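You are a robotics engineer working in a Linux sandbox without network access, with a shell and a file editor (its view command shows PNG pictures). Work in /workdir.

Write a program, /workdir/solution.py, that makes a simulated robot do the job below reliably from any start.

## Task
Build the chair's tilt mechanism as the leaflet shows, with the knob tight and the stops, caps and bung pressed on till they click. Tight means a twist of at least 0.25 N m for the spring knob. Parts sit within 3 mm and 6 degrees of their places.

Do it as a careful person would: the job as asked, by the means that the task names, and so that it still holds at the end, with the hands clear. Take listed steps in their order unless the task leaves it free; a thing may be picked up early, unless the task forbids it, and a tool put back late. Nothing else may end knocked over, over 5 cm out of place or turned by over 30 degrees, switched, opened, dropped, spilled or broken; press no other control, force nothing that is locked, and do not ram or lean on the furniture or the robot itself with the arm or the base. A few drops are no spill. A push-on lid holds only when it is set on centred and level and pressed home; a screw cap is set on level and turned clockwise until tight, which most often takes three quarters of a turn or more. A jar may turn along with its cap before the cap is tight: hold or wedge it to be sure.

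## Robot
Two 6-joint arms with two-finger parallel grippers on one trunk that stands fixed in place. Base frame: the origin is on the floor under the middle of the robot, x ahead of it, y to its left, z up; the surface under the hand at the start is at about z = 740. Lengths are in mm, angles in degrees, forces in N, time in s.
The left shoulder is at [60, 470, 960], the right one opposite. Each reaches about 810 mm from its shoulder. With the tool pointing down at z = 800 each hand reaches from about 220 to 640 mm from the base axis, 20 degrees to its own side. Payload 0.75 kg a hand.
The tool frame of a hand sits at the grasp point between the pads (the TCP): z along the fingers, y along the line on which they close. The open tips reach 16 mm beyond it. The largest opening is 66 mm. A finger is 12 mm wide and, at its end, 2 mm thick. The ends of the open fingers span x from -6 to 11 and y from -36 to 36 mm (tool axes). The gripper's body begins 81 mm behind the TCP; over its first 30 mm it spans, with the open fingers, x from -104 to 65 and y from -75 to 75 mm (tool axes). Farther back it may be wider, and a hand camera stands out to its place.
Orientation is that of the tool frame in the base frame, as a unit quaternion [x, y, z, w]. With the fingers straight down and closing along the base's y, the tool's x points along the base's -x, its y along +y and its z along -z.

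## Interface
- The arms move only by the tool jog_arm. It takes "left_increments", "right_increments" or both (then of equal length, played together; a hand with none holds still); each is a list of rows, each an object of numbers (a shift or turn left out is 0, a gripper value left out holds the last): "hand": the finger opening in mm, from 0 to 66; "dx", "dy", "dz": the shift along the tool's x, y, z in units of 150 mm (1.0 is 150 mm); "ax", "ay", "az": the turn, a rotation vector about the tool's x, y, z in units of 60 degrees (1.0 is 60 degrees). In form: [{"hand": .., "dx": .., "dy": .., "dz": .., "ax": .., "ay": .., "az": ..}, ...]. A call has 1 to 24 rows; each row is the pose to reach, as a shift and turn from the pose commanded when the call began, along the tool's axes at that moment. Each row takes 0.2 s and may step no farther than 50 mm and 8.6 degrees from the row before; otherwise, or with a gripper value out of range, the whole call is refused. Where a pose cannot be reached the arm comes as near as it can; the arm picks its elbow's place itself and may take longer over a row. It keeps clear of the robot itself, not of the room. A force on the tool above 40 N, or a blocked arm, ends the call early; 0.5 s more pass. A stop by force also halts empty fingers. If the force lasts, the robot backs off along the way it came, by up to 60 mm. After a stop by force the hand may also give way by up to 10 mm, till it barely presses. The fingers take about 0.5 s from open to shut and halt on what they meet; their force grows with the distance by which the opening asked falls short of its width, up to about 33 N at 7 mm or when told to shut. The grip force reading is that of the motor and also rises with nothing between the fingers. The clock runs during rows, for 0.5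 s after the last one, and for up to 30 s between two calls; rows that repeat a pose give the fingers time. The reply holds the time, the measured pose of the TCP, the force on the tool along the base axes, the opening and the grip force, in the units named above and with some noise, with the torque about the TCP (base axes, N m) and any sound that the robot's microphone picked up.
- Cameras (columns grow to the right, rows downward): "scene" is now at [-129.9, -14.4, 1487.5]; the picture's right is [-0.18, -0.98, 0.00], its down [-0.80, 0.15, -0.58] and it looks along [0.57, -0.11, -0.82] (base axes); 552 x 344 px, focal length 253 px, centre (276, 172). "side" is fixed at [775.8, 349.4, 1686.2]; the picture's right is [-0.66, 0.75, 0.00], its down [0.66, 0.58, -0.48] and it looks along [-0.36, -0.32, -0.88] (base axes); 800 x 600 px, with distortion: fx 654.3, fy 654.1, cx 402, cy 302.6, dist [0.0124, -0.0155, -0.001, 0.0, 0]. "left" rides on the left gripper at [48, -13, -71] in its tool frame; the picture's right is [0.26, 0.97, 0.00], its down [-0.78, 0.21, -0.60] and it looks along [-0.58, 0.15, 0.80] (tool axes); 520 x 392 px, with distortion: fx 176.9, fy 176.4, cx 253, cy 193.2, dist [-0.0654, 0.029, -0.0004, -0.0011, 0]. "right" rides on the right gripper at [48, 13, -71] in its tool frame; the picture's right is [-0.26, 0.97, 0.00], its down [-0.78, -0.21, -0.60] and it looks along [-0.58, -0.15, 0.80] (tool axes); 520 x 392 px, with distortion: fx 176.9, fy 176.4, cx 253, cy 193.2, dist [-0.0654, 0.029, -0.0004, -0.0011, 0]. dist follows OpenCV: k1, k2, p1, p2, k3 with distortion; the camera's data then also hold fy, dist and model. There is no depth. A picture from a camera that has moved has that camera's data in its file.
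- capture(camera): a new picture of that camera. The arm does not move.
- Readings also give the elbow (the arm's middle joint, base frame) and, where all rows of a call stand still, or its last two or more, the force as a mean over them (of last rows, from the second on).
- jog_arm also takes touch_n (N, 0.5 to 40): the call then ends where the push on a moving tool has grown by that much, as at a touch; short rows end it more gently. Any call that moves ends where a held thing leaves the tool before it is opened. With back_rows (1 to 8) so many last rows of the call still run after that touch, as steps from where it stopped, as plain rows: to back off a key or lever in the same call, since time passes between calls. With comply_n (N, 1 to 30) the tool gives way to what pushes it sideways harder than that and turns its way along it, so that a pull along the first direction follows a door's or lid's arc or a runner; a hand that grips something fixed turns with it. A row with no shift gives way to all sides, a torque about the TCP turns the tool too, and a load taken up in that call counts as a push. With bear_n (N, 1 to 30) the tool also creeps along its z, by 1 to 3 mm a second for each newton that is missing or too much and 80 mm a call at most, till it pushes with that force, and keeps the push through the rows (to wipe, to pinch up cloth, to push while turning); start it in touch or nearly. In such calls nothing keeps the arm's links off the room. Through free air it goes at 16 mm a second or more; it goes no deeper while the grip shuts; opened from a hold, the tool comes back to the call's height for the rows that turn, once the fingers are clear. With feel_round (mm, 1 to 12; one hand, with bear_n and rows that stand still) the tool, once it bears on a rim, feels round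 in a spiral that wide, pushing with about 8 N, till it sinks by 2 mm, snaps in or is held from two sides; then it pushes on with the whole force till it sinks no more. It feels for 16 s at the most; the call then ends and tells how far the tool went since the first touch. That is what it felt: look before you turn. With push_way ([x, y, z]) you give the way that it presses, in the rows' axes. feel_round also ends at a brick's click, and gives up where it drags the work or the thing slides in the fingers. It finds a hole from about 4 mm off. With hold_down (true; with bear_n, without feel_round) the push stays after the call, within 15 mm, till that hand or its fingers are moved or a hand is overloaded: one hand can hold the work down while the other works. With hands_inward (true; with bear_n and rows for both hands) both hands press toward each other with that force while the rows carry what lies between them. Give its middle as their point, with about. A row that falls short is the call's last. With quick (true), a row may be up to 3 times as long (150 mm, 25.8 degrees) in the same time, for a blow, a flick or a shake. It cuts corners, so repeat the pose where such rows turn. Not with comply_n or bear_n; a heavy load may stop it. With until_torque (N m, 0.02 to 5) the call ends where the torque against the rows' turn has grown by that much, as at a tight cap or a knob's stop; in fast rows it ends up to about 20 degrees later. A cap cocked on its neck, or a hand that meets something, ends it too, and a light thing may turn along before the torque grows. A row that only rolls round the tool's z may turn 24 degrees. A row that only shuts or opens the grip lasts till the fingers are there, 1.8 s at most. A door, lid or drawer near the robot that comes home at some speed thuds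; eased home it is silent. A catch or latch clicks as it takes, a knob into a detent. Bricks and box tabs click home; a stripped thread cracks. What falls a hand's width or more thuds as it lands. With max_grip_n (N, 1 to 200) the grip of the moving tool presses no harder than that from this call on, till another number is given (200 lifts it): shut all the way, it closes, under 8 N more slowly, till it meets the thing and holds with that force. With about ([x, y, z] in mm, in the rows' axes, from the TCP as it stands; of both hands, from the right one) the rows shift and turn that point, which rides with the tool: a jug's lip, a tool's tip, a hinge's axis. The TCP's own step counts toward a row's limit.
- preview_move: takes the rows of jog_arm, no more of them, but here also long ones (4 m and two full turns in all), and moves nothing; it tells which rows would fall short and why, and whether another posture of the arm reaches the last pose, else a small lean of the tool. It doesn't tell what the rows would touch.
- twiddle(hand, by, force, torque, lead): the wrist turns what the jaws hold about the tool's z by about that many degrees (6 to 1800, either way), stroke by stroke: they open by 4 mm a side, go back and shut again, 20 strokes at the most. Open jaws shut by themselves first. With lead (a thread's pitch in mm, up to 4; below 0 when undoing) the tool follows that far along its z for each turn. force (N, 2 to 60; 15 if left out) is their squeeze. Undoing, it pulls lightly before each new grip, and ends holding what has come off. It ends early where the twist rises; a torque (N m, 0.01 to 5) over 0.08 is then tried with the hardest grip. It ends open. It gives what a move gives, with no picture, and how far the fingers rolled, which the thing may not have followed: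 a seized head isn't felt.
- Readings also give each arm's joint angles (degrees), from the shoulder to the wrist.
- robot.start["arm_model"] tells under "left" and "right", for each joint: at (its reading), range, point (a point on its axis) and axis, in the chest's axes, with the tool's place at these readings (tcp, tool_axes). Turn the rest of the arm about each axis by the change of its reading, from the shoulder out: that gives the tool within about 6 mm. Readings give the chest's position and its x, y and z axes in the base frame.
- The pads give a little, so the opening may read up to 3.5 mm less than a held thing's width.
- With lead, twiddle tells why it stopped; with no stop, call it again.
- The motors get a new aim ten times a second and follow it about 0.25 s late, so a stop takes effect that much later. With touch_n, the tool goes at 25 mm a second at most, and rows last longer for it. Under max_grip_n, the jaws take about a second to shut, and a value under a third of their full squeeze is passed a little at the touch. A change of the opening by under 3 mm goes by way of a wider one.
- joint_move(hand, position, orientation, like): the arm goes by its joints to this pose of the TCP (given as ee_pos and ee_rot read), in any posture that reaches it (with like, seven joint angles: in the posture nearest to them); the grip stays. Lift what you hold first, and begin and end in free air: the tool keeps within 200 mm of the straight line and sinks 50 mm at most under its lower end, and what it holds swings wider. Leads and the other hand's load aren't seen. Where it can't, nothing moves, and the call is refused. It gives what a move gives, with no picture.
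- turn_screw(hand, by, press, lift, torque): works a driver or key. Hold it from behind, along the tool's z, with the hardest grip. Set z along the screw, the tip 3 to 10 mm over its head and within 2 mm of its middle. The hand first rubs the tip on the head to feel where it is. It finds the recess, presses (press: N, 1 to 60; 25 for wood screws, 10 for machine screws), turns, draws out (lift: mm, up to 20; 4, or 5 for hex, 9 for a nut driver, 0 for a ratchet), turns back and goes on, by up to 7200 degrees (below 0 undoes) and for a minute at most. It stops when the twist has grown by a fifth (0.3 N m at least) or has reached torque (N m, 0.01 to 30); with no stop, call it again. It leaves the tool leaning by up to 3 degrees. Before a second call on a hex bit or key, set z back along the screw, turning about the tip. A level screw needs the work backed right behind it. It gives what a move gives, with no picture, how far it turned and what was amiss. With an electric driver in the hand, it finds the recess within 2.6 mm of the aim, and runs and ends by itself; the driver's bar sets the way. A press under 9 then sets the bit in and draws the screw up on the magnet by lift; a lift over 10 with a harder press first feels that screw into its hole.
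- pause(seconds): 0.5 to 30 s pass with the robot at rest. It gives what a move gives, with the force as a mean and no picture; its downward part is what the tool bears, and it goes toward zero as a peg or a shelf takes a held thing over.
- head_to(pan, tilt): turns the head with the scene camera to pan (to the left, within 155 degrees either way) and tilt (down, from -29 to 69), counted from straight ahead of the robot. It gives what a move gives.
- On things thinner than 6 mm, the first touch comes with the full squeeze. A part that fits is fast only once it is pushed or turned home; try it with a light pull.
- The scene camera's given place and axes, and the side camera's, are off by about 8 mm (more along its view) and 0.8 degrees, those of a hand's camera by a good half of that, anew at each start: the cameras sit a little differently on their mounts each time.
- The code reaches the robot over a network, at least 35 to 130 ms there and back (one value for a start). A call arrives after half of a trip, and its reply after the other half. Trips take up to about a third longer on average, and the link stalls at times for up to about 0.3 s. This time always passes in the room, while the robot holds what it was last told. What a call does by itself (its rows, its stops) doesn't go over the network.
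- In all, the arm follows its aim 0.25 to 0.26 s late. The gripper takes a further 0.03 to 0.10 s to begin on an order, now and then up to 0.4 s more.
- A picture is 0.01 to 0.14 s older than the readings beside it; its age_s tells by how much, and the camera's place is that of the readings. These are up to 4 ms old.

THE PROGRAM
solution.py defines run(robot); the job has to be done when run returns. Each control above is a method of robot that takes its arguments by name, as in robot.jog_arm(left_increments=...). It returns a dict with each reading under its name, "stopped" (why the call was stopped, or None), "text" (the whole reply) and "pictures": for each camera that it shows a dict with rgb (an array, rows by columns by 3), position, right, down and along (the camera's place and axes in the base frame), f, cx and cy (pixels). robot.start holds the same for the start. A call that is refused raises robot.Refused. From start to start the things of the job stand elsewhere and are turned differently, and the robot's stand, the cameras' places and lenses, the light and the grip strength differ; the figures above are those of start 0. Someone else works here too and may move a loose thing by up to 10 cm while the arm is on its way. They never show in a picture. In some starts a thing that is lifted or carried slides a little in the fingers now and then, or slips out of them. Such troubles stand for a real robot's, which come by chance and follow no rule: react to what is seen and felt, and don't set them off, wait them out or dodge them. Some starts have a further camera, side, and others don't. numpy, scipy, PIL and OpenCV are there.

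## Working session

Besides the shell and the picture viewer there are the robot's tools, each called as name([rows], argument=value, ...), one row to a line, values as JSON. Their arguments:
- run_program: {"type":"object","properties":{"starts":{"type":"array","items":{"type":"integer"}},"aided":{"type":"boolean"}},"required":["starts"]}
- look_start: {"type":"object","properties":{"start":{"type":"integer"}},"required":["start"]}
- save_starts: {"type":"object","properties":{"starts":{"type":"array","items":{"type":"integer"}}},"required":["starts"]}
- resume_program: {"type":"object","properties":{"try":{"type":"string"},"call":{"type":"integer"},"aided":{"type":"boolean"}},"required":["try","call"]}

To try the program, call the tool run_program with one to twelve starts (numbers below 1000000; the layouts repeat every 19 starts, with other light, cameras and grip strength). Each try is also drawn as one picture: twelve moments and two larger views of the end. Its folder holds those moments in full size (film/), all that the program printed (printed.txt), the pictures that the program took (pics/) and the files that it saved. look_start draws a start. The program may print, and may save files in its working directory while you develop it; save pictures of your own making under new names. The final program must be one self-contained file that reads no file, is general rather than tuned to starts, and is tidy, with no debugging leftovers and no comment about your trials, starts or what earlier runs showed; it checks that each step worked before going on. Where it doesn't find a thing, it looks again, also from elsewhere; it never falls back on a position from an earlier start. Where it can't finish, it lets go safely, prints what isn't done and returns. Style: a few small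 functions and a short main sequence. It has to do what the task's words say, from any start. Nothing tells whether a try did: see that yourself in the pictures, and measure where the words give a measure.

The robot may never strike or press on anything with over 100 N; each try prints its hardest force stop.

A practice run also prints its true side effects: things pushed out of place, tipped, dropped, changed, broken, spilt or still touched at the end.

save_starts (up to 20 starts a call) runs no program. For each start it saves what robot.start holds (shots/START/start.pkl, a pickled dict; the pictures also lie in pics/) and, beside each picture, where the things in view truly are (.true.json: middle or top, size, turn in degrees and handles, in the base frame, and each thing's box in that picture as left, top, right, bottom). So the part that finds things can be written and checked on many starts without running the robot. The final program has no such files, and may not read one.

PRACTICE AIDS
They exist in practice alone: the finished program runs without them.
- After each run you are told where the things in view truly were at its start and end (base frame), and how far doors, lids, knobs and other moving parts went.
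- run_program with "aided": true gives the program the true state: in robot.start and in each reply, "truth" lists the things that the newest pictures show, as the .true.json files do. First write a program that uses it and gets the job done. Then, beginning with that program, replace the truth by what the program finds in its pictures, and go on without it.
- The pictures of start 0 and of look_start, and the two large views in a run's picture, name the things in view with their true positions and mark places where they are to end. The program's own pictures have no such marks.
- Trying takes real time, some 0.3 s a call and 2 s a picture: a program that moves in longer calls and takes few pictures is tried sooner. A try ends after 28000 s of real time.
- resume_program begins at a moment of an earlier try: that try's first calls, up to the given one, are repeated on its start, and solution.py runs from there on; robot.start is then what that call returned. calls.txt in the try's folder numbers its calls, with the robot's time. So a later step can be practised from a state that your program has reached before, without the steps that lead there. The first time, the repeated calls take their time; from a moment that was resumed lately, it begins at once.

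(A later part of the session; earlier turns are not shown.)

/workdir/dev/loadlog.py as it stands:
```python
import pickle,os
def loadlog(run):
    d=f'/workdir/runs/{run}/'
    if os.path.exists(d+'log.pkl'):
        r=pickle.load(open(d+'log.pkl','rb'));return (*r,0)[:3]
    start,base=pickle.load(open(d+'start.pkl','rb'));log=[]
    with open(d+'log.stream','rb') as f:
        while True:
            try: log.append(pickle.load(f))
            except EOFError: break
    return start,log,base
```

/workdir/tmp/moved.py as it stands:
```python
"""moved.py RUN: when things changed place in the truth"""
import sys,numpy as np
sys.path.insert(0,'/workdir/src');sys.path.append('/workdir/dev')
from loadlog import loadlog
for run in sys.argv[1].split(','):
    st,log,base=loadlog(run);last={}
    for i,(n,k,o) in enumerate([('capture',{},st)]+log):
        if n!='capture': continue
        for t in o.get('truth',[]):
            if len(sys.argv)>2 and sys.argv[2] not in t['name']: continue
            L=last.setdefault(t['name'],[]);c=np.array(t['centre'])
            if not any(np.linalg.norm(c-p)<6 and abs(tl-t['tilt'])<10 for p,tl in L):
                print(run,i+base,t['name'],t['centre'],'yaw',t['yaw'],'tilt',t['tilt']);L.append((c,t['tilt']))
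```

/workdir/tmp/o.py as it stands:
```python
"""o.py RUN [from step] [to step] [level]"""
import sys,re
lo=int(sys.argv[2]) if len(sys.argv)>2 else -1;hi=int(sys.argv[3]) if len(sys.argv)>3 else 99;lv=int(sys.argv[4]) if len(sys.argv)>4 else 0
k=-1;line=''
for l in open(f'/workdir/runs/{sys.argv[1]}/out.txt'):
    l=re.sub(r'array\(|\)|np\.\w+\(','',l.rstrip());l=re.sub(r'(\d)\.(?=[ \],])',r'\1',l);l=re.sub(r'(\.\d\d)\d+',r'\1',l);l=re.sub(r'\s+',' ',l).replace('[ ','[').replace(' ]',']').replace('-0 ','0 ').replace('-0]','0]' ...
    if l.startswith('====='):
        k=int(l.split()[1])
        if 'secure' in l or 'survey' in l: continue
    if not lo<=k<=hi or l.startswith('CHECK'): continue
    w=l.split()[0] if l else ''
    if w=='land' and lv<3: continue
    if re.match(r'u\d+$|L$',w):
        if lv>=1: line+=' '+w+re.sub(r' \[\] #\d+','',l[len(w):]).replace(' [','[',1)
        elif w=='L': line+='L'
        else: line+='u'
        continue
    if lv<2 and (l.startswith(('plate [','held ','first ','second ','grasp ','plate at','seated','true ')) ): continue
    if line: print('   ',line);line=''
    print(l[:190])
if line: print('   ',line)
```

run_program(starts=[114,117,118,119,120,122,125,126,128,129,131,132], aided=true)

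```text
start 114: the program ran to its end; ended at 1638 s after 1027 calls; force stops 0; side effects: none; picture: runs/047_start114/film.png
truly, at the start (base frame, mm): cheek plate middle [520.0, -39.0, 786.0], turned 151.0 degrees; socket rocker middle [615.0, 270.0, 785.0], turned 0.0 degrees; pivot bush middle [445.0, 248.0, 776.0], turned 90.0 degrees; pivot bush middle [414.0, -308.0, 776.0], turned 88.0 degrees; pivot pin middle [337.0, -375.0, 776.0], turned -25.0 degrees; paddle lever middle [370.0, 270.0, 776.0], turned -52.0 degrees; spring seat middle [489.0, -307.0, 766.0], turned -92.0 degrees; tension spring middle [324.0, -524.0, 755.0], turned -177.0 degrees; thrust washer middle [485.0, -449.0, 764.0], turned -92.0 degrees; tilt stop middle [496.0, 266.0, 758.0], turned 14.0 degrees; tilt stop middle [424.0, 177.0, 758.0], turned -50.0 degrees; tilt stop middle [530.0, 132.0, 746.0], turned -143.0 degrees; pin cap middle [445.0, 331.0, 776.0], turned 8.0 degrees; lever cap middle [411.0, -394.0, 776.0], turned 61.0 degrees; spring knob middle [570.0, -261.0, 764.0], turned 2.0 degrees; socket bung middle [435.0, -251.0, 752.0], turned -88.0 degrees
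truly, at the end (base frame, mm): cheek plate middle [378.0, -93.0, 786.0], turned -92.0 degrees; socket rocker middle [386.0, -94.0, 781.0], turned -91.0 degrees; pivot bush middle [370.0, -50.0, 770.0], turned 91.0 degrees; pivot bush middle [367.0, -136.0, 770.0], turned 7.0 degrees; pivot pin middle [369.0, -95.0, 769.0], turned 110.0 degrees; paddle lever middle [319.0, -36.0, 769.0], turned -90.0 degrees; spring seat middle [424.0, -96.0, 770.0], turned 163.0 degrees; tension spring middle [423.0, -96.0, 792.0], turned -123.0 degrees; thrust washer middle [424.0, -95.0, 816.0], turned -151.0 degrees; tilt stop middle [468.0, -109.0, 750.0], turned 147.0 degrees; tilt stop middle [307.0, -71.0, 750.0], turned 97.0 degrees; tilt stop middle [306.0, -109.0, 750.0], turned -147.0 degrees; pin cap middle [371.0, -30.0, 769.0], turned 8.0 degrees; lever cap middle [315.0, -132.0, 771.0], turned -110.0 degrees; spring knob middle [424.0, -95.0, 835.0], turned 160.0 degrees; socket bung middle [317.0, -93.0, 807.0], turned -166.0 degrees
fitted 15 []

start 117: the program ran to its end; ended at 1194 s after 795 calls; force stops 0; side effects: none; picture: runs/047_start117/film.png
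truly, at the start (base frame, mm): cheek plate middle [442.0, 25.0, 786.0], turned -61.0 degrees; socket rocker middle [547.0, 388.0, 785.0], turned 3.0 degrees; pivot bush middle [378.0, 358.0, 776.0], turned 93.0 degrees; pivot bush middle [398.0, -211.0, 776.0], turned 91.0 degrees; pivot pin middle [324.0, -281.0, 776.0], turned -22.0 degrees; paddle lever middle [302.0, 376.0, 776.0], turned -49.0 degrees; spring seat middle [473.0, -207.0, 766.0], turned -89.0 degrees; tension spring middle [571.0, -412.0, 762.0], turned -60.0 degrees; thrust washer middle [474.0, -349.0, 764.0], turned -89.0 degrees; tilt stop middle [427.0, 348.0, 758.0], turned -82.0 degrees; tilt stop middle [518.0, 199.0, 746.0], turned -58.0 degrees; tilt stop middle [474.0, 179.0, 746.0], turned -2.0 degrees; pin cap middle [374.0, 441.0, 776.0], turned 11.0 degrees; lever cap middle [399.0, -297.0, 776.0], turned 63.0 degrees; spring knob middle [438.0, -147.0, 762.0], turned -86.0 degrees; socket bung middle [582.0, -196.0, 764.0], turned 45.0 degrees
truly, at the end (base frame, mm): cheek plate middle [362.0, -179.0, 786.0], turned -74.0 degrees; socket rocker middle [370.0, -177.0, 781.0], turned -75.0 degrees; pivot bush middle [341.0, -140.0, 770.0], turned 161.0 degrees; pivot bush middle [364.0, -224.0, 770.0], turned 99.0 degrees; pivot pin middle [362.0, -216.0, 769.0], turned -67.0 degrees; paddle lever middle [302.0, 376.0, 776.0], turned -39.0 degrees; spring seat middle [472.0, -264.0, 766.0], turned -74.0 degrees; tension spring middle [578.0, -431.0, 762.0], turned -73.0 degrees; thrust washer middle [510.0, -399.0, 764.0], turned -74.0 degrees; tilt stop middle [452.0, -167.0, 750.0], turned -19.0 degrees; tilt stop middle [298.0, -217.0, 750.0], turned 4.0 degrees; tilt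 stop middle [288.0, -181.0, 750.0], turned 103.0 degrees; pin cap middle [336.0, -120.0, 755.0], turned -163.0 degrees; lever cap middle [423.0, -366.0, 776.0], turned -74.0 degrees; spring knob middle [471.0, -470.0, 756.0], turned 82.0 degrees; socket bung middle [574.0, -224.0, 764.0], turned 61.0 degrees
Trouble: the right arm was stopped: stopped in row 10 (right hand): the held thing left the tool; the commanded pose is now the measured one
Trouble: the left arm was stopped: out of reach
Trouble: the left arm was stopped: out of reach
Trouble: the left arm was stopped: out of reach
Trouble: the left arm was stopped: out of reach
Stopped the left arm was stopped: out of reach
Trouble on leaving: the right arm was stopped: out of reach
fitted 7 []

start 118: the program ran to its end; ended at 1498 s after 920 calls; force stops 0; side effects: none; picture: runs/047_start118/film.png
truly, at the start (base frame, mm): cheek plate middle [362.0, -168.0, 786.0], turned 84.0 degrees; socket rocker middle [517.0, 269.0, 785.0], turned -3.0 degrees; pivot bush middle [346.0, 258.0, 776.0], turned 86.0 degrees; pivot bush middle [345.0, -313.0, 776.0], turned 90.0 degrees; pivot pin middle [270.0, -383.0, 776.0], turned -26.0 degrees; paddle lever middle [272.0, 284.0, 776.0], turned -55.0 degrees; spring seat middle [420.0, -310.0, 766.0], turned -90.0 degrees; tension spring middle [538.0, -204.0, 762.0], turned -95.0 degrees; thrust washer middle [420.0, -452.0, 764.0], turned -90.0 degrees; tilt stop middle [436.0, 120.0, 746.0], turned -118.0 degrees; tilt stop middle [479.0, 425.0, 749.0], turned 105.0 degrees; tilt stop middle [466.0, 28.0, 746.0], turned -127.0 degrees; pin cap middle [351.0, 341.0, 776.0], turned 5.0 degrees; lever cap middle [345.0, -399.0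, 776.0], turned 64.0 degrees; spring knob middle [523.0, -465.0, 768.0], turned -132.0 degrees; socket bung middle [531.0, -285.0, 764.0], turned 122.0 degrees
truly, at the end (base frame, mm): cheek plate middle [371.0, -73.0, 786.0], turned -93.0 degrees; socket rocker middle [379.0, -74.0, 781.0], turned -92.0 degrees; pivot bush middle [363.0, -29.0, 770.0], turned 35.0 degrees; pivot bush middle [359.0, -115.0, 770.0], turned -87.0 degrees; pivot pin middle [361.0, -74.0, 769.0], turned 177.0 degrees; paddle lever middle [313.0, -15.0, 769.0], turned -88.0 degrees; spring seat middle [417.0, -76.0, 770.0], turned -49.0 degrees; tension spring middle [416.0, -76.0, 792.0], turned -82.0 degrees; thrust washer middle [417.0, -75.0, 816.0], turned 87.0 degrees; tilt stop middle [298.0, -88.0, 750.0], turned -123.0 degrees; tilt stop middle [460.0, -89.0, 750.0], turned -93.0 degrees; tilt stop middle [300.0, -50.0, 750.0], turned -39.0 degrees; pin cap middle [364.0, -9.0, 769.0], turned 176.0 degrees; lever cap middle [308.0, -110.0, 771.0], turned -54.0 degrees; spring knob middle [417.0, -75.0, 835.0], turned -76.0 degrees; socket bung middle [310.0, -71.0, 807.0], turned 74.0 degrees
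fitted 15 []

start 119: the program ran to its end; ended at 1302 s after 870 calls; force stops 0; side effects: none; picture: runs/047_start119/film.png
truly, at the start (base frame, mm): cheek plate middle [415.0, -112.0, 786.0], turned -86.0 degrees; socket rocker middle [536.0, 319.0, 785.0], turned 3.0 degrees; pivot bush middle [367.0, 287.0, 776.0], turned 93.0 degrees; pivot bush middle [395.0, -263.0, 776.0], turned 90.0 degrees; pivot pin middle [320.0, -332.0, 776.0], turned -25.0 degrees; paddle lever middle [291.0, 305.0, 776.0], turned -49.0 degrees; spring seat middle [470.0, -260.0, 766.0], turned -90.0 degrees; tension spring middle [591.0, -208.0, 762.0], turned -7.0 degrees; thrust washer middle [470.0, -402.0, 764.0], turned -90.0 degrees; tilt stop middle [409.0, 510.0, 746.0], turned -140.0 degrees; tilt stop middle [399.0, 234.0, 758.0], turned -132.0 degrees; tilt stop middle [521.0, 101.0, 746.0], turned 112.0 degrees; pin cap middle [362.0, 370.0, 776.0], turned 12.0 degrees; lever cap middle [395.0, -349.0, 776.0], turned 63.0 degrees; spring knob middle [633.0, -354.0, 756.0], turned -12.0 degrees; socket bung middle [423.0, -490.0, 752.0], turned -147.0 degrees
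truly, at the end (base frame, mm): cheek plate middle [347.0, -56.0, 786.0], turned -86.0 degrees; socket rocker middle [354.0, -55.0, 781.0], turned -84.0 degrees; pivot bush middle [334.0, -14.0, 770.0], turned 97.0 degrees; pivot bush middle [341.0, -99.0, 770.0], turned 18.0 degrees; pivot pin middle [337.0, -59.0, 769.0], turned 96.0 degrees; paddle lever middle [281.0, -6.0, 769.0], turned -82.0 degrees; spring seat middle [392.0, -52.0, 770.0], turned -55.0 degrees; tension spring middle [392.0, -51.0, 792.0], turned -3.0 degrees; thrust washer middle [393.0, -53.0, 816.0], turned -175.0 degrees; tilt stop middle [438.0, -61.0, 750.0], turned -17.0 degrees; tilt stop middle [277.0, -80.0, 750.0], turned 64.0 degrees; tilt stop middle [274.0, -42.0, 750.0], turned 7.0 degrees; pin cap middle [332.0, 7.0, 769.0], turned 175.0 degrees; lever cap middle [289.0, -101.0, 771.0], turned -172.0 degrees; spring knob middle [393.0, -53.0, 835.0], turned 130.0 degrees; socket bung middle [286.0, -62.0, 807.0], turned 7.0 degrees
fitted 15 []

start 120: the program ran to its end; ended at 1401 s after 910 calls; force stops 0; side effects: none; picture: runs/047_start120/film.png
truly, at the start (base frame, mm): cheek plate middle [389.0, -43.0, 786.0], turned -179.0 degrees; socket rocker middle [565.0, 383.0, 785.0], turned 11.0 degrees; pivot bush middle [403.0, 329.0, 776.0], turned 101.0 degrees; pivot bush middle [395.0, -263.0, 776.0], turned 90.0 degrees; pivot pin middle [320.0, -333.0, 776.0], turned -25.0 degrees; paddle lever middle [325.0, 336.0, 776.0], turned -41.0 degrees; spring seat middle [470.0, -260.0, 766.0], turned -90.0 degrees; tension spring middle [618.0, -351.0, 762.0], turned 25.0 degrees; thrust washer middle [470.0, -402.0, 764.0], turned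 -90.0 degrees; tilt stop middle [503.0, 115.0, 746.0], turned 114.0 degrees; tilt stop middle [568.0, 118.0, 746.0], turned -68.0 degrees; tilt stop middle [591.0, 31.0, 746.0], turned -103.0 degrees; pin cap middle [387.0, 410.0, 776.0], turned 19.0 degrees; lever cap middle [395.0, -349.0, 776.0], turned 63.0 degrees; spring knob middle [413.0, -465.0, 756.0], turned 23.0 degrees; socket bung middle [568.0, -454.0, 752.0], turned 65.0 degrees
truly, at the end (base frame, mm): cheek plate middle [365.0, -69.0, 786.0], turned -93.0 degrees; socket rocker middle [372.0, -69.0, 781.0], turned -92.0 degrees; pivot bush middle [357.0, -25.0, 770.0], turned 117.0 degrees; pivot bush middle [353.0, -111.0, 770.0], turned 1.0 degrees; pivot pin middle [355.0, -70.0, 769.0], turned 109.0 degrees; paddle lever middle [307.0, -10.0, 769.0], turned -89.0 degrees; spring seat middle [410.0, -71.0, 770.0], turned -48.0 degrees; tension spring middle [409.0, -71.0, 792.0], turned -158.0 degrees; thrust washer middle [410.0, -71.0, 816.0], turned 71.0 degrees; tilt stop middle [294.0, -46.0, 750.0], turned -97.0 degrees; tilt stop middle [454.0, -86.0, 750.0], turned -4.0 degrees; tilt stop middle [292.0, -84.0, 750.0], turned -150.0 degrees; pin cap middle [358.0, -5.0, 769.0], turned 36.0 degrees; lever cap middle [301.0, -106.0, 771.0], turned -45.0 degrees; spring knob middle [411.0, -71.0, 835.0], turned 60.0 degrees; socket bung middle [303.0, -66.0, 807.0], turned -175.0 degrees
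Trouble: the stop is not where it was
fitted 15 []

start 122: the program ran to its end; ended at 1603 s after 1026 calls; force stops 0; side effects: none; picture: runs/047_start122/film.png
truly, at the start (base frame, mm): cheek plate middle [425.0, 63.0, 786.0], turned -178.0 degrees; socket rocker middle [589.0, 337.0, 785.0], turned -1.0 degrees; pivot bush middle [419.0, 317.0, 776.0], turned 89.0 degrees; pivot bush middle [441.0, -257.0, 776.0], turned 87.0 degrees; pivot pin middle [363.0, -323.0, 776.0], turned -27.0 degrees; paddle lever middle [344.0, 340.0, 776.0], turned -53.0 degrees; spring seat middle [516.0, -258.0, 766.0], turned -93.0 degrees; tension spring middle [356.0, -175.0, 762.0], turned -73.0 degrees; thrust washer middle [509.0, -400.0, 764.0], turned -93.0 degrees; tilt stop middle [678.0, 364.0, 746.0], turned 54.0 degrees; tilt stop middle [673.0, 243.0, 746.0], turned 64.0 degrees; tilt stop middle [390.0, 363.0, 758.0], turned 11.0 degrees; pin cap middle [420.0, 400.0, 776.0], turned 8.0 degrees; lever cap middle [437.0, -343.0, 776.0], turned 60.0 degrees; spring knob middle [439.0, -130.0, 756.0], turned 49.0 degrees; socket bung middle [620.0, -232.0, 764.0], turned 129.0 degrees
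truly, at the end (base frame, mm): cheek plate middle [411.0, -114.0, 786.0], turned -92.0 degrees; socket rocker middle [418.0, -115.0, 781.0], turned -91.0 degrees; pivot bush middle [402.0, -71.0, 770.0], turned 25.0 degrees; pivot bush middle [400.0, -157.0, 770.0], turned 2.0 degrees; pivot pin middle [401.0, -116.0, 769.0], turned 94.0 degrees; paddle lever middle [351.0, -58.0, 769.0], turned -87.0 degrees; spring seat middle [456.0, -116.0, 770.0], turned 180.0 degrees; tension spring middle [456.0, -115.0, 792.0], turned 61.0 degrees; thrust washer middle [457.0, -115.0, 816.0], turned 133.0 degrees; tilt stop middle [500.0, -129.0, 750.0], turned 7.0 degrees; tilt stop middle [338.0, -131.0, 750.0], turned -14.0 degrees; tilt stop middle [339.0, -93.0, 750.0], turned 58.0 degrees; pin cap middle [402.0, -51.0, 769.0], turned 38.0 degrees; lever cap middle [348.0, -154.0, 771.0], turned -50.0 degrees; spring knob middle [457.0, -116.0, 835.0], turned 7.0 degrees; socket bung middle [349.0, -114.0, 807.0], turned 97.0 degrees
fitted 15 []

start 125: the program ran to its end; ended at 1714 s after 1063 calls; force stops 0; side effects: none; picture: runs/047_start125/film.png
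truly, at the start (base frame, mm): cheek plate middle [508.0, -51.0, 786.0], turned -105.0 degrees; socket rocker middle [603.0, 284.0, 785.0], turned 1.0 degrees; pivot bush middle [434.0, 258.0, 776.0], turned 91.0 degrees; pivot bush middle [445.0, -313.0, 776.0], turned 90.0 degrees; pivot pin middle [370.0, -383.0, 776.0], turned -25.0 degrees; paddle lever middle [358.0, 279.0, 776.0], turned -51.0 degrees; spring seat middle [520.0, -310.0, 766.0], turned -90.0 degrees; tension spring middle [348.0, -161.0, 762.0], turned 133.0 degrees; thrust washer middle [520.0, -452.0, 764.0], turned -90.0 degrees; tilt stop middle [411.0, 119.0, 746.0], turned 93.0 degrees; tilt stop middle [465.0, 203.0, 758.0], turned -102.0 degrees; tilt stop middle [482.0, 129.0, 746.0], turned 29.0 degrees; pin cap middle [432.0, 341.0, 776.0], turned 9.0 degrees; lever cap middle [445.0, -399.0, 776.0], turned 63.0 degrees; spring knob middle [574.0, -238.0, 756.0], turned 67.0 degrees; socket bung middle [674.0, -365.0, 752.0], turned -88.0 degrees
truly, at the end (base frame, mm): cheek plate middle [410.0, -106.0, 786.0], turned -92.0 degrees; socket rocker middle [418.0, -107.0, 781.0], turned -91.0 degrees; pivot bush middle [402.0, -63.0, 770.0], turned 92.0 degrees; pivot bush middle [399.0, -149.0, 770.0], turned -2.0 degrees; pivot pin middle [401.0, -108.0, 769.0], turned 105.0 degrees; paddle lever middle [350.0, -50.0, 769.0], turned -89.0 degrees; spring seat middle [457.0, -108.0, 770.0], turned 133.0 degrees; tension spring middle [457.0, -108.0, 792.0], turned 131.0 degrees; thrust washer middle [456.0, -109.0, 816.0], turned -62.0 degrees; tilt stop middle [339.0, -85.0, 750.0], turned 180.0 degrees; tilt stop middle [500.0, -121.0, 750.0], turned 45.0 degrees; tilt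 stop middle [338.0, -123.0, 750.0], turned -92.0 degrees; pin cap middle [402.0, -43.0, 769.0], turned 173.0 degrees; lever cap middle [348.0, -145.0, 771.0], turned -155.0 degrees; spring knob middle [456.0, -108.0, 835.0], turned -65.0 degrees; socket bung middle [349.0, -106.0, 807.0], turned 166.0 degrees
fitted 15 []

start 126: the program ran to its end; ended at 1492 s after 957 calls; force stops 0; side effects: none; picture: runs/047_start126/film.png
truly, at the start (base frame, mm): cheek plate middle [379.0, -93.0, 786.0], turned -86.0 degrees; socket rocker middle [519.0, 291.0, 785.0], turned -1.0 degrees; pivot bush middle [348.0, 270.0, 776.0], turned 89.0 degrees; pivot bush middle [345.0, -313.0, 776.0], turned 90.0 degrees; pivot pin middle [270.0, -383.0, 776.0], turned -25.0 degrees; paddle lever middle [274.0, 293.0, 776.0], turned -53.0 degrees; spring seat middle [420.0, -310.0, 766.0], turned -90.0 degrees; tension spring middle [455.0, -518.0, 762.0], turned 151.0 degrees; thrust washer middle [420.0, -452.0, 764.0], turned -90.0 degrees; tilt stop middle [440.0, 113.0, 746.0], turned 147.0 degrees; tilt stop middle [306.0, 308.0, 758.0], turned 54.0 degrees; tilt stop middle [548.0, -110.0, 746.0], turned 100.0 degrees; pin cap middle [349.0, 353.0, 776.0], turned 8.0 degrees; lever cap middle [345.0, -399.0, 776.0], turned 63.0 degrees; spring knob middle [590.0, -366.0, 756.0], turned -141.0 degrees; socket bung middle [317.0, -235.0, 752.0], turned 57.0 degrees
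truly, at the end (base frame, mm): cheek plate middle [374.0, -77.0, 786.0], turned -87.0 degrees; socket rocker middle [381.0, -76.0, 781.0], turned -85.0 degrees; pivot bush middle [361.0, -34.0, 770.0], turned 80.0 degrees; pivot bush middle [367.0, -120.0, 770.0], turned 123.0 degrees; pivot pin middle [364.0, -79.0, 769.0], turned 25.0 degrees; paddle lever middle [309.0, -26.0, 769.0], turned -84.0 degrees; spring seat middle [420.0, -73.0, 770.0], turned -132.0 degrees; tension spring middle [420.0, -74.0, 792.0], turned 35.0 degrees; thrust washer middle [420.0, -74.0, 816.0], turned -176.0 degrees; tilt stop middle [301.0, -62.0, 750.0], turned 60.0 degrees; tilt stop middle [465.0, -83.0, 750.0], turned 148.0 degrees; tilt stop middle [303.0, -100.0, 750.0], turned -150.0 degrees; pin cap middle [360.0, -14.0, 769.0], turned 5.0 degrees; lever cap middle [315.0, -121.0, 771.0], turned -146.0 degrees; spring knob middle [420.0, -74.0, 835.0], turned -110.0 degrees; socket bung middle [312.0, -82.0, 807.0], turned -90.0 degrees
fitted 15 []

start 128: the program ran to its end; ended at 1649 s after 1018 calls; force stops 0; side effects: none; picture: runs/047_start128/film.png
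truly, at the start (base frame, mm): cheek plate middle [413.0, -197.0, 786.0], turned 0.0 degrees; socket rocker middle [565.0, 220.0, 785.0], turned 0.0 degrees; pivot bush middle [395.0, 198.0, 776.0], turned 90.0 degrees; pivot bush middle [395.0, -363.0, 776.0], turned 90.0 degrees; pivot pin middle [320.0, -433.0, 776.0], turned -27.0 degrees; paddle lever middle [320.0, 221.0, 776.0], turned -51.0 degrees; spring seat middle [470.0, -360.0, 766.0], turned -90.0 degrees; tension spring middle [411.0, -530.0, 774.0], turned 111.0 degrees; thrust washer middle [470.0, -502.0, 764.0], turned -90.0 degrees; tilt stop middle [488.0, 374.0, 749.0], turned -159.0 degrees; tilt stop middle [281.0, 76.0, 746.0], turned -154.0 degrees; tilt stop middle [433.0, 64.0, 746.0], turned 104.0 degrees; pin cap middle [395.0, 281.0, 776.0], turned 8.0 degrees; lever cap middle [395.0, -449.0, 776.0], turned 64.0 degrees; spring knob middle [572.0, -442.0, 768.0], turned 152.0 degrees; socket bung middle [592.0, -348.0, 764.0], turned 110.0 degrees
truly, at the end (base frame, mm): cheek plate middle [375.0, -130.0, 786.0], turned -87.0 degrees; socket rocker middle [383.0, -130.0, 781.0], turned -86.0 degrees; pivot bush middle [363.0, -88.0, 770.0], turned 92.0 degrees; pivot bush middle [368.0, -174.0, 770.0], turned 3.0 degrees; pivot pin middle [366.0, -133.0, 769.0], turned 51.0 degrees; paddle lever middle [311.0, -78.0, 769.0], turned -84.0 degrees; spring seat middle [422.0, -127.0, 770.0], turned 153.0 degrees; tension spring middle [422.0, -127.0, 792.0], turned 8.0 degrees; thrust washer middle [422.0, -127.0, 816.0], turned -13.0 degrees; tilt stop middle [466.0, -138.0, 750.0], turned -87.0 degrees; tilt stop middle [304.0, -152.0, 750.0], turned 133.0 degrees; tilt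 stop middle [303.0, -114.0, 750.0], turned -10.0 degrees; pin cap middle [362.0, -67.0, 769.0], turned 8.0 degrees; lever cap middle [316.0, -174.0, 771.0], turned -134.0 degrees; spring knob middle [421.0, -128.0, 835.0], turned 66.0 degrees; socket bung middle [314.0, -134.0, 807.0], turned -83.0 degrees
Trouble: the way to the stop is blocked
Trouble: the stop is not where it was
fitted 15 []

start 129: the program ran to its end; ended at 1407 s after 914 calls; force stops 0; side effects: none; picture: runs/047_start129/film.png
truly, at the start (base frame, mm): cheek plate middle [410.0, -15.0, 786.0], turned -90.0 degrees; socket rocker middle [549.0, 329.0, 785.0], turned -1.0 degrees; pivot bush middle [379.0, 311.0, 776.0], turned 89.0 degrees; pivot bush middle [345.0, -263.0, 776.0], turned 90.0 degrees; pivot pin middle [270.0, -333.0, 776.0], turned -25.0 degrees; paddle lever middle [304.0, 334.0, 776.0], turned -53.0 degrees; spring seat middle [420.0, -260.0, 766.0], turned -90.0 degrees; tension spring middle [585.0, -368.0, 762.0], turned 125.0 degrees; thrust washer middle [420.0, -402.0, 764.0], turned -90.0 degrees; tilt stop middle [341.0, 334.0, 758.0], turned -4.0 degrees; tilt stop middle [429.0, 98.0, 746.0], turned 40.0 degrees; tilt stop middle [361.0, 174.0, 746.0], turned -120.0 degrees; pin cap middle [381.0, 394.0, 776.0], turned 7.0 degrees; lever cap middle [345.0, -349.0, 776.0], turned 63.0 degrees; spring knob middle [312.0, -188.0, 756.0], turned -89.0 degrees; socket bung middle [497.0, -452.0, 752.0], turned 45.0 degrees
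truly, at the end (base frame, mm): cheek plate middle [346.0, -35.0, 786.0], turned -91.0 degrees; socket rocker middle [353.0, -35.0, 781.0], turned -89.0 degrees; pivot bush middle [336.0, 8.0, 770.0], turned 78.0 degrees; pivot bush middle [335.0, -78.0, 770.0], turned 81.0 degrees; pivot pin middle [336.0, -37.0, 769.0], turned 180.0 degrees; paddle lever middle [284.0, 20.0, 769.0], turned -88.0 degrees; spring seat middle [391.0, -36.0, 770.0], turned 104.0 degrees; tension spring middle [391.0, -37.0, 792.0], turned 95.0 degrees; thrust washer middle [391.0, -36.0, 816.0], turned -16.0 degrees; tilt stop middle [435.0, -48.0, 750.0], turned 118.0 degrees; tilt stop middle [274.0, -15.0, 750.0], turned 84.0 degrees; tilt stop middle [273.0, -53.0, 750.0], turned -46.0 degrees; pin cap middle [336.0, 29.0, 769.0], turned 180.0 degrees; lever cap middle [284.0, -75.0, 771.0], turned -82.0 degrees; spring knob middle [392.0, -36.0, 835.0], turned 60.0 degrees; socket bung middle [284.0, -36.0, 807.0], turned -166.0 degrees
Trouble: the right arm was stopped: stopped in row 6 (right hand): the held thing left the tool; the commanded pose is now the measured one
fitted 15 []

start 131: the program ran to its end; ended at 1543 s after 988 calls; force stops 0; side effects: none; picture: runs/047_start131/film.png
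truly, at the start (base frame, mm): cheek plate middle [476.0, -82.0, 786.0], turned 90.0 degrees; socket rocker middle [565.0, 320.0, 785.0], turned 0.0 degrees; pivot bush middle [395.0, 298.0, 776.0], turned 90.0 degrees; pivot bush middle [395.0, -263.0, 776.0], turned 90.0 degrees; pivot pin middle [320.0, -333.0, 776.0], turned -25.0 degrees; paddle lever middle [320.0, 320.0, 776.0], turned -52.0 degrees; spring seat middle [470.0, -260.0, 766.0], turned -90.0 degrees; tension spring middle [440.0, -192.0, 762.0], turned -94.0 degrees; thrust washer middle [470.0, -402.0, 764.0], turned -90.0 degrees; tilt stop middle [410.0, 471.0, 746.0], turned -30.0 degrees; tilt stop middle [656.0, 347.0, 746.0], turned -67.0 degrees; tilt stop middle [596.0, 190.0, 749.0], turned 177.0 degrees; pin cap middle [395.0, 381.0, 776.0], turned 8.0 degrees; lever cap middle [395.0, -349.0, 776.0], turned 63.0 degrees; spring knob middle [657.0, -347.0, 756.0], turned -36.0 degrees; socket bung middle [388.0, -462.0, 756.0], turned -142.0 degrees
truly, at the end (base frame, mm): cheek plate middle [356.0, -62.0, 786.0], turned -91.0 degrees; socket rocker middle [364.0, -62.0, 781.0], turned -90.0 degrees; pivot bush middle [347.0, -19.0, 770.0], turned 92.0 degrees; pivot bush middle [346.0, -104.0, 770.0], turned -1.0 degrees; pivot pin middle [347.0, -63.0, 769.0], turned 99.0 degrees; paddle lever middle [295.0, -6.0, 769.0], turned -88.0 degrees; spring seat middle [402.0, -63.0, 770.0], turned 89.0 degrees; tension spring middle [402.0, -63.0, 792.0], turned -20.0 degrees; thrust washer middle [402.0, -62.0, 816.0], turned -166.0 degrees; tilt stop middle [284.0, -79.0, 750.0], turned 74.0 degrees; tilt stop middle [446.0, -75.0, 750.0], turned -95.0 degrees; tilt stop middle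 [285.0, -41.0, 750.0], turned -105.0 degrees; pin cap middle [347.0, 2.0, 769.0], turned 170.0 degrees; lever cap middle [294.0, -102.0, 771.0], turned -60.0 degrees; spring knob middle [402.0, -62.0, 835.0], turned -95.0 degrees; socket bung middle [295.0, -62.0, 807.0], turned 15.0 degrees
fitted 15 []

start 132: the program ran to its end; ended at 1094 s after 677 calls; force stops 0; side effects: none; picture: runs/047_start132/film.png
truly, at the start (base frame, mm): cheek plate middle [514.0, -40.0, 786.0], turned 171.0 degrees; socket rocker middle [565.0, 220.0, 785.0], turned 0.0 degrees; pivot bush middle [395.0, 198.0, 776.0], turned 90.0 degrees; pivot bush middle [376.0, -346.0, 776.0], turned 98.0 degrees; pivot pin middle [311.0, -425.0, 776.0], turned -16.0 degrees; paddle lever middle [320.0, 220.0, 776.0], turned -52.0 degrees; spring seat middle [450.0, -333.0, 766.0], turned -82.0 degrees; tension spring middle [533.0, -203.0, 762.0], turned 167.0 degrees; thrust washer middle [469.0, -474.0, 764.0], turned -82.0 degrees; tilt stop middle [373.0, 34.0, 746.0], turned -152.0 degrees; tilt stop middle [419.0, 113.0, 758.0], turned -17.0 degrees; tilt stop middle [671.0, 223.0, 746.0], turned -158.0 degrees; pin cap middle [395.0, 281.0, 776.0], turned 8.0 degrees; lever cap middle [387.0, -432.0, 776.0], turned 70.0 degrees; spring knob middle [309.0, -298.0, 763.0], turned 65.0 degrees; socket bung middle [466.0, -585.0, 752.0], turned -31.0 degrees
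truly, at the end (base frame, mm): cheek plate middle [371.0, -124.0, 786.0], turned -91.0 degrees; socket rocker middle [378.0, -124.0, 781.0], turned -91.0 degrees; pivot bush middle [362.0, -81.0, 770.0], turned 17.0 degrees; pivot bush middle [360.0, -167.0, 770.0], turned 89.0 degrees; pivot pin middle [361.0, -126.0, 769.0], turned 26.0 degrees; paddle lever middle [312.0, 20.0, 753.0], turned 90.0 degrees; spring seat middle [450.0, -333.0, 766.0], turned -82.0 degrees; tension spring middle [536.0, -319.0, 774.0], turned -133.0 degrees; thrust washer middle [469.0, -474.0, 764.0], turned -82.0 degrees; tilt stop middle [299.0, -142.0, 750.0], turned 3.0 degrees; tilt stop middle [300.0, -104.0, 750.0], turned -92.0 degrees; tilt stop middle [461.0, -138.0, 750.0], turned -46.0 degrees; pin cap middle [362.0, -60.0, 769.0], turned 178.0 degrees; lever cap middle [387.0, -431.0, 776.0], turned 71.0 degrees; spring knob middle [539.0, -556.0, 756.0], turned 30.0 degrees; socket bung middle [466.0, -585.0, 752.0], turned -31.0 degrees
Trouble: the left arm was stopped: stopped in row 1 (left hand): the held thing left the tool; the commanded pose is now the measured one
Trouble: the lever cannot be taken
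Trouble: the lever cannot be taken
Trouble: the lever cannot be taken
Stopped the lever cannot be taken
fitted 8 []
```

```bash
cd /workdir; python tmp/o.py 047_start117 3 8 1 | cut -c1-170 | head -130
```

```text
===== 3 fit_part #319
plans rocker [None, ('left', 1.0]
take rocker left 1.0 [545.1 387.9 784.4] [-5.5 -107 46.4 177.3 0 31.3]
look [0.4 0 -0.5] 0.87
look [0.7 -0.7 0.9] 0.92
inhand [1.2 -0.3 1.5] 2 3
     L[-0.2 0.4 82]
inhand [0.8 -1.7 1.9] 1 0
     L[0.1 0.6 77.8] u0[0.7 0.5 77] u2[0.4 0.4 76.7] u4[0.2 -0.1 76.1] u4[0 -0.2 75.8] L[-1.8 -1.8 79.9] u0[-1.3 -1.4 75.9] u0[-0.1 -0.8 75.6] u2[-0.2 -1.2 73.9] u0[0.1 -
inhand [-0.6 -0.2 0.4] 0 1
seen [-0.1 -1.4 -0.6] [] #374
TRUE rocker [-0.4 -0.9 0] yaw 0.0 tilt 0 plate [365.0, -69.0] -84.0
===== 4 fit_part #378
plans bush [('right', 5.6]
brace left ((-62, 18, 4, 240, 0
take bush right 5.6 [395.7 -211.3 778.5] [7.9 0 30.6 -159.7 0 83.1]
look [-1.9 -20.8 -0.1] 0.73
look [-0.6 -0.5 0.1] 0.78
inhand [-1.6 0.5 -1.5] 92 90
     L[0.4 0.2 20.6]
inhand [-0.9 0.5 0] 92 89
     L[0.1 -0.2 16.5] u0[0.4 -1 13.9] u0[0 -1.3 12.6] u2[-0.6 -0.2 10.5] u0[-0.5 -0.6 9] u2[-0.5 -0.5 6] u2[-0.2 -0.3 0.8] u2[-0.6 -0.1 -0.3] u2[-0.6 -0.2 -0.4] u4[-0.6 -
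inhand [-0.3 0.2 -1] 91 90
seen [-1 0.3 0.7] [] #416
TRUE bush [2 -0.7 0] yaw 170.0 tilt 94 plate [365.0, -69.0] -84.0
===== 5 fit_part #420
plans bush [('left', 6.1]
brace right ((62, 40, 4, 150, 0
take bush left 6.1 [377 357.3 777.7] [9.5 0 29.1 151.8 0 -96.7]
look [1.4 -2 -0.1] 0.87
look [-0.2 0 -0.5] 0.86
inhand [-0.1 0.1 1.5] 89 89
     L[0 0 20.2]
inhand [-0.3 -0.1 1.6] 91 90
     L[-0.5 -0.1 17] u0[-0.5 -0.2 14.5] u0[-0.2 0 14.1] u2[-0.1 0.2 13.9] u4[0.1 0.3 13.6] u4[0.2 0.3 13.6] u5[0.5 0.2 12.9] u5[0.6 0.2 12.8] L[-0.7 0.1 16.3] u0[-0.3 0.4
inhand [-0.1 0.1 0.7] 90 89
seen [0.9 0.4 0.3] [] #487
TRUE bush [-0.1 0.4 0] yaw 79.0 tilt 90 plate [365.0, -69.0] -84.0
===== 6 fit_part #487
plans pin [('right', 2.3]
     u3[1.5 0.8 -1.9]
take pin right 2.3 [322.1 -281.6 778.7] [7.1 0 89 -159.7 0 83.1]
look [1.5 -14.2 0.3] 0.6
look [-0.1 -2 -0.1] 0.58
inhand [-9.3 -0.4 1.5] 89 89
     L[-0.5 0.9 128]
inhand [-8 -1.1 1] 89 90
     L[0.8 0.1 122.9] u0[1.1 0.4 120.8] u0[0.3 1.2 119] u0[0.3 1.8 117.5] u2[0.1 3.2 112.5] u2[0 2.1 110.5] u2[-0.1 2.1 106.4] u2[0 1.9 100.8] u2[0 1.9 93.9] u2[-0.3 1.9 
inhand [-7.7 0.1 0.6] 89 89
seen [0.7 0.1 52.1] [] #529
inhand [-6.2 -0.7 0.2] 89 89
     u2[0.1 1.1 51.4] u2[0.2 0.8 48.2] u2[0.2 0.6 40.2] u2[0.6 0.2 30.9] u2[0.8 0.2 27.7] u2[0.9 0.1 27.6] u4[1.1 0.2 27.3] u6[1.1 0.2 27.1] u6[4 1.7 18.7] u4[2.2 1.1 11.
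inhand [-6.4 -0.2 3.1] 90 90
seen [2 0.1 -0.8] [] #555
TRUE pin [5.6 -0.5 -1] yaw -19.0 tilt 90 plate [366.0, -72.0] -85.0
===== 7 fit_part #555
plans pin cap [('left', 3.3]
     u3[2 -0.3 -1.1]
take pin cap left 3.3 [373.6 441.3 774.9] [10.4 0 21.5 151.8 0 -96.7]
look [-0.2 -3 -0.3] 0.94
look [0.6 0.1 0] 0.92
inhand [-0.7 1 -0.8] 89 89
     L[-0.2 -0.1 20.2]
inhand [-0.2 0.3 -1.3] 90 90
     L[0 0.4 17.6] u0[0.9 1.2 16.2] u2[2.4 -0.4 11.7] u0[2.5 0.5 10] u2[2.9 0.3 8.3] u2[1.1 -0.3 3.2] u2[0.9 0.2 0.7] u2[0.8 0.4 0.7] u4[0.5 0.7 0.7] u6[0.4 0.7 0.7] u6[0
inhand [-0.7 0.7 -0.5] 90 89
seen [0.5 0.1 0.7] [] #592
NOT SEATED
inspect pin cap left (0, -20, 75 [350.1 -11.6 769.8] 0.18 ([359.5, -26.8, 740.4, 0 , 0 , 0], -0.75
detect pin cap 0.85(345 35
inspect pin cap left (0, -20, 75 [346.5 26.1 751.5] 0.93 ([345.6, 35 , 751.7, 72.6, -67.4, 72.3], 0.16
TRUE pin [6.6 -0.6 -1] yaw -87.0 tilt 90 plate [366.0, -71.0] -85.0
===== 7 fit_part #609
plans pin cap [None]
laying 0 left [367.3 102.6 750.1] 1.6
plans pin cap [('left', 5.9]
take pin cap left 7.5 [346.3 26.1 751.6] [13 0 9.7 0 -90 0]
look [0.2 1.7 -0.3] 0.9
look [0 -0.6 -0.4] 0.86
inspect pin cap left (0, -20, 75 [364.8 110.4 750.1] 0.89 ([361.8, 119.3, 751.2, 79 , -62.5, 78.9], -0.16
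plans pin cap [('left', 5.4]
     u2[2.7 -1 -5.8] u3[3.9 -1.5 -8.3]
take pin cap left 5.4 [363.8 110.6 751.1] [10.4 0 21.5 151.8 0 -96.7]
look [0.3 0.2 -0.5] 0.9
look [0 -0.5 -0.3] 0.92
inhand [-0.1 -0.3 0.5] 89 89
     L[0.3 0.2 21.7]
inhand [0.3 0.7 0.1] 89 89
     L[-0.8 0 18] u0[0.1 1.3 15.1] u0[-0.3 1.5 11.3] u0[-0.7 0.5 9.3] u2[1.6 -2 2.1] u2[-4.6 1.7 -0.1] u2[-4.6 1.8 0] u4[-4.3 1.7 -1.4] u2[-4.3 1.7 -1.3] u4[-4.2 1.8 -1.4
inhand [0.5 -0.2 0.8] 90 90
seen [-0.2 1.3 0.6] [] #679
NOT SEATED
inspect pin cap left (0, -20, 75 [350.7 -18.7 769.9] 0.88 ([351.5, -10.3, 756 , 73 , -66.6, 73.2], -0.12
TRUE pin [46.6 -0.9 -1] yaw 2.0 tilt 89 plate [367.0, -79.0] -84.0
===== 7 fit_part #688
plans pin cap [('left', 6.8]
     u2[4 3.6 -7.1] u3[3.2 3.7 -7.6]
take pin cap left 6.8 [352.3 -19.3 756] [10.4 0 21.5 -151.8 0 96.7]
look [-0.1 0.2 0.1] 0.88
look [0.5 0 0] 0.8
inhand [0.3 0.1 -0.5] 90 90
     L[-0.5 -0.4 20.4]
inhand [-0.4 1.2 -0.6] 90 89
     L[0.8 -0.2 18] u0[-0.2 0.6 16.7] u2[1 -0.7 13.2] u0[-0.5 0 11.4] u0[-2.2 0.3 10.7] u2[-0.5 -1.1 6.2] u2[-0.4 -2.9 0.6] u2[-4.6 -1.6 0.1] u4[-4.6 -1.6 0.2] u6[-3.7 -1
inhand [0.3 -0.4 -0.6] 91 90
seen [-2.6 -1.9 0.8] [] #736
     L[-0.2 0.3 5.1] u2[3.1 -3.6 -3.3] u5[6 -4.8 -12.3] u9[4.3 -5.8 -18.3] u13[4.8 -5.3 -26.8] u17[10.8 -12.9 -44.4] u21[24.8 -29.4 -81.4]
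sounds []
     L[-0.2 -0.8 5.7] u2[2.8 -2.6 -3.7] u5[6.2 -4.8 -13.7] u9[3.2 -1.6 -18.6] u13[3.4 -0.6 -23.9] u17[4.4 -1.4 -33.7] u21[16.9 -11.8 -58.6]
sounds []
     L[0 0 5.4] u2[3 -1 -2.3] u5[6.2 -3.6 -11.2] u9[3.9 -2 -18.1] u13[3.6 -2.4 -23.6] u17[4.4 -5.9 -33.5] u21[10.4 -15.2 -50.5]
sounds []
NOT SEATED
inspect pin cap right (0, -20, 75 [335.7 -123.3 769.3] 0.87 ([332.3, -111.3, 754.4, 79.1, -62.5, 78.9], -0.00
TRUE pin [36.1 -0.2 -1] yaw 7.0 tilt 89 plate [362.0, -179.0] -74.0
===== 7 fit_part #786
plans pin cap [('left', 7.7]
TROUBLE the left arm was stopped: out of reach #787
===== 7 fit_part #787
plans pin cap [('left', 7.7]
TROUBLE the left arm was stopped: out of reach #789
===== 7 fit_part #789
plans pin cap [('left', 7.7]
TROUBLE the left arm was stopped: out of reach #791
===== 7 fit_part #791
plans pin cap [('left', 7.7]
TROUBLE the left arm was stopped: out of reach #793
```

```bash
cd /workdir; python tmp/o.py 047_start132 8 9 2 | cut -c1-170 | head -100
```

```text
===== 8 fit_part #630
plate at [367.9 -129.2] 0
plans lever [('left', 3.3]
brace right ((62, -88, 4, 120, 15
plate [-3.3 -1 0.9 0.2 0 -0.1] 148 178
take lever left 3.3 [318.7 214.4 779.6] [7.9 0 63.4 155.9 0 -90]
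look [-0.3 -0.3 -0.6] 0.75
look [-0.5 -0.3 -0.8] 0.76
second [-0.5 -0.1 -1.5 0.8 -0.2 -0.2] [561 623]
true [-2.1 -6 1.5] tilt 90 91
grasp [0.1 -0.4 0.8 -0.2 -0.1 0.6] 6.8
plate [2.8 1.3 -0.8 0.2 0.4 0.1] 206 219
held [0 -0.1 0.1 0 0.1 0] [35 38] [0.7]
inhand [0 -0.4 1] 91 89
TROUBLE the left arm was stopped: stopped in row 1 (left hand: the held thing left the tool; the commanded pose is now the measured one #652
===== 8 fit_part #652
recover lever 0.0 [308.6 -84.3 765.4]
plate at [368.3 -128.7] 0
inspect lever left (0, -5, 125 [310.6 14.6 753.8] 0.67 ([314 , 62.8, 749.5, 69.6, -71.9, 66.8], False
true [-1.2 -56 -7.6] tilt 93 92
plans lever [None]
TROUBLE the lever cannot be taken #664
===== 8 fit_part #664
plate at [368.3 -128.7] 0
inspect lever right (0, -5, 125 [310.8 -36 745.4] 0.67 ([312.4, 72.2, 756 , 69.7, -72.2, 66.5], False
true [-3.1 -46.6 -1.6] tilt 93 93
plans lever [None]
TROUBLE the lever cannot be taken #671
===== 8 fit_part #671
plate at [368.3 -128.7] 0
inspect lever right (0, -5, 125 [308.9 -26.6 751.4] 0.67 ([310.7, 70.7, 759 , 70.1, -72.4, 66.5], False
true [-4.4 -48.2 0.8] tilt 93 93
plans lever [None]
TROUBLE the lever cannot be taken #675
```

```bash
cd /workdir; python show.py 047_start132 650-675; cat show.py | head -30; cat tmp/rp.py; python tmp/o.py 047_start117 -1 0 1 | cut -c1-170 | head -50
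```

```text
650l* 662l 664l* 669r 671r* 673r 675r*
import sys;sys.path.insert(0,'/workdir/src');sys.path.append('/workdir/dev')
from dbg import *
from sheet import sheet
from loadlog import loadlog
run=sys.argv[1];st,log,*base=loadlog(run);log=[('',)]*(base[0] if base else 0)+log;notes=pickle.load(open(f'/workdir/runs/{run}/notes.pkl','rb'))
N={}
for n in notes: N[n[0]]=n
idx=[i for i,l in enumerate(log) if l[0]=='capture']
if len(sys.argv)<3 or '-' in sys.argv[2]:
    a,b=map(int,sys.argv[2].split('-')) if len(sys.argv)>2 else (0,9999)
    print(' '.join('%d%s'%(i+1,log[i][1]['camera'][0]+('*' if i in N else '')) for i in idx if a<=i+1<=b));sys.exit()
sel=[int(a)-1 for a in sys.argv[2].split(',')];z=float(sys.argv[3]) if len(sys.argv)>3 else 2
crop=[int(int(a)*z) for a in (sys.argv[4] if len(sys.argv)>4 else '0,260,60,460').split(',')]
ims=[]
for i in sel:
    v=View(list(log[i][2]['pictures'].values())[0]);im=cv2.resize((255*(v.rgb/255)**.7).astype(np.uint8),None,fx=z,fy=z,interpolation=cv2.INTER_CUBIC)
    if i in N:
        _,h,mount,gap,B=N[i];B=[(MODELS[n] if isinstance(n,str) else n,T) for n,T in B];F=[(FINGERS[s],inv(mount)@pose(Y*s*gap/2)) for s in(-1,1)]
        for k,b in enumerate(B):
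            P=outline(v,b,F+B[:k]+B[k+1:],2)[0]
            for p in v.pixels(apply(b[1],P)): cv2.circle(im,tuple(np.round(((p+.5)*z-.5)*16).astype(int)),11,[(0,255,0),(255,0,255),(0,255,255)][min(k,2)],-1,cv2.LINE_AA,4)
    ims.append(im[crop[0]:crop[1],crop[2]:crop[3]])
sheet(ims,max(1,min(len(ims),1700//ims[0].shape[1])),labels=[s+1 for s in sel])
import sys,pickle,io;sys.path.insert(0,'/workdir/src');sys.path.append('/workdir/dev')
import job,arm as A,dbg,find,hands,survey,plan,aid
from job import *
from aid import NAMES
from loadlog import loadlog
def _say(*a): print(*a)
for m in (job,A,dbg,find,hands,survey,plan): m.say=_say
A.Chain.signs=np.ones(6);hands.Bench.lost=False
class Run:
    def __init__(s,run,state=None):
        import glob
        d=f'/workdir/runs/{run}/';s.start,s.log,s.base=loadlog(run);s.notes=pickle.load(open(d+'notes.pkl','rb'))
        L=sorted(int(f.split('_')[-1][:-4]) for f in glob.glob(d+'state_*.pkl'));state=max([L[0]]+[k for k in L if k<=(state or 0)])
        class U(pickle.Unpickler):
            def persistent_load(_,k): return None if k=='robot' else s.start if k=='reply' else getattr(job,k)
        s.b=U(open(d+f'state_{state}.pkl','rb')).load()[1]['bench']
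        t=s.b.table
        if len(t.bodies)<3:
            t.bodies.append((LEAFLET,flat(max(tray.place[0,3]+tray.half[0] for tray in t.trays),np.mean([tray.place[1,3] for tray in t.trays]),0,TABLE)))
    def entry(s,n): return s.log[n-1-s.base]
    def view(s,n):
        name,k,o=s.entry(n);a=s.b.arms[k['camera']=='right'];m=n
        while s.entry(m)[0]!='jog_arm': m-=1
        a.read(s.entry(m)[2]);v=View(o['pictures'][a.hand]);v.q,v.gap,v.arm,v.truth,v.n=a.q,a.gap,a,o.get('truth'),n
        return a.situate(v)
    def views(s,a,b): return [s.view(n) for n in range(a,b+1) if s.entry(n)[0]=='capture' and s.entry(n)[1]['camera']!='scene']
99 95 97 100 95 98 98 100 97 97 99 97 96 97
errors [0.7 0.6 0.3 0.8 0.6 0.3] [2.6 2.3 0.9 2.6 1.8 0.7]
99 95 97 100 95 98 98 100 98 97 99 97 96 97
errors [0.6 0.6 0.3 0.8 0.5 0.3] [2.6 2.3 0.9 2.5 1.7 0.7]
detect rocker 0.82(543 427 0.24(546 407 0.46(547 435
detect lever 0.66(304 273 0.48(305 290 0.58(305 254
detect pin 0.76(321 -213 0.46(318 -224 0.54(321 -197
detect seat 0.94(470 -209 -0.03(302 -332 0.05(418 337
detect washer 0.94(469 -350 0.19(362 356 0.21(387 -225
detect bush 0.87(395 -200 0.74(377 346 0.04(295 400 -0.11(291 360
detect pin cap 0.90(373 432 0.22(578 -197 0.23(572 -188
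detect lever cap 0.88(395 -288
detect knob 0.75(437 -147 0.74(437 -146 0.22(575 -408
detect spring 0.90(566 -413 0.38(565 -401 0.91(565 -413
detect bung 0.95(578 -199 0.98(579 -198 0.95(578 -199
detect stop 0.95(519 197 0.92(474 177 0.84(426 347 0.07(298 -266 0.35(315 -316
edge 222.5 site [365 -70] trays [[420, 380], [440 , -277.5]]
===== 0 fit_part #60
inspect knob right (0, -20, 75 [436.9 -146.6 763.1] 0.84 ([436.3, -152.3, 747.5, -12.2, -13.1, -89.3], 0.21
laying 0 right [455 -443.8 740] 0.3
plans knob [('right', 0.2, None]
take knob right 0.5 [436.2 -147.7 763.4] [3.5 0.1 29.1 2.7 -150 0.7]
look [-0.3 -0.2 0] 0.81
look [0.5 -0.3 -1.6] 0.97
drag right [38.2, -10.0, 13.0, -90.0, -10.0] [-78 -88.9 0] 5.1
spin right -40 270
TROUBLE the right arm was stopped: stopped in row 10 (right hand: the held thing left the tool; the commanded pose is now the measured one #115
===== 0 fit_part #115
spin right -40 270
spin right -28 270
drag right [-38.2, -10.0, 13.0, -90.0, 0.0] [-11.7 10.9 0] 2.6
inspect stop left (0, -20, 75 [474.5 177.6 747.4] 0.95 ([472.9, 177.5, 740 , -0.2, -0.8, 0], 0.44
plans stop [None, ('left', 6.8]
take stop left 6.8 [472.8 177.5 746] [4.1 -1.1 19.2 -22.8 -173.5 -1]
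look [0.1 0.1 0] 0.94
look [0.5 0.3 0.1] 0.94
inhand [0.4 -0.1 1] 2 1
     L[1 0.7 12]
inhand [-0.1 0.4 1.5] 1 1
     L[0.4 0.2 9.9] u0[0.4 0.2 8.1] u0[-0.1 -0.2 7.4] u2[-0.4 0.3 6.2] u2[-0.4 0.4 4.8] u0[-0.3 0.3 4.1] u2[-0.4 0.3 2.7] u2[-0.6 0.2 1.5] ['heard: snap'] #189
inhand [0.2 -0.3 2.2] 2 0
seen [-0.9 -0.1 2.2] [] #191
     L[0.6 -1.5 4] u2[3.1 -0.5 -0.1] u5[3 -0.6 -0.2] u9[2.8 -0.7 -0.3]
sounds ['snap']
TRUE stop [0.7 0.3 0] yaw 178.0 tilt 0 plate [368.0, -70.0] -85.0
```

```bash
cd /workdir; python show.py 047_start132 650,664,671,675 1.6 0,392,0,520; python tmp/moved.py 047_start117 'spring seat' | head -20
```

```text
047_start117 0 spring seat [473.0, -207.0, 766.0] yaw -89.0 tilt 0
047_start117 117 spring seat [469.0, -222.0, 766.0] yaw -85.0 tilt 0
047_start117 766 spring seat [468.0, -240.0, 766.0] yaw -80.0 tilt 0
047_start117 780 spring seat [472.0, -264.0, 766.0] yaw -74.0 tilt 0
```

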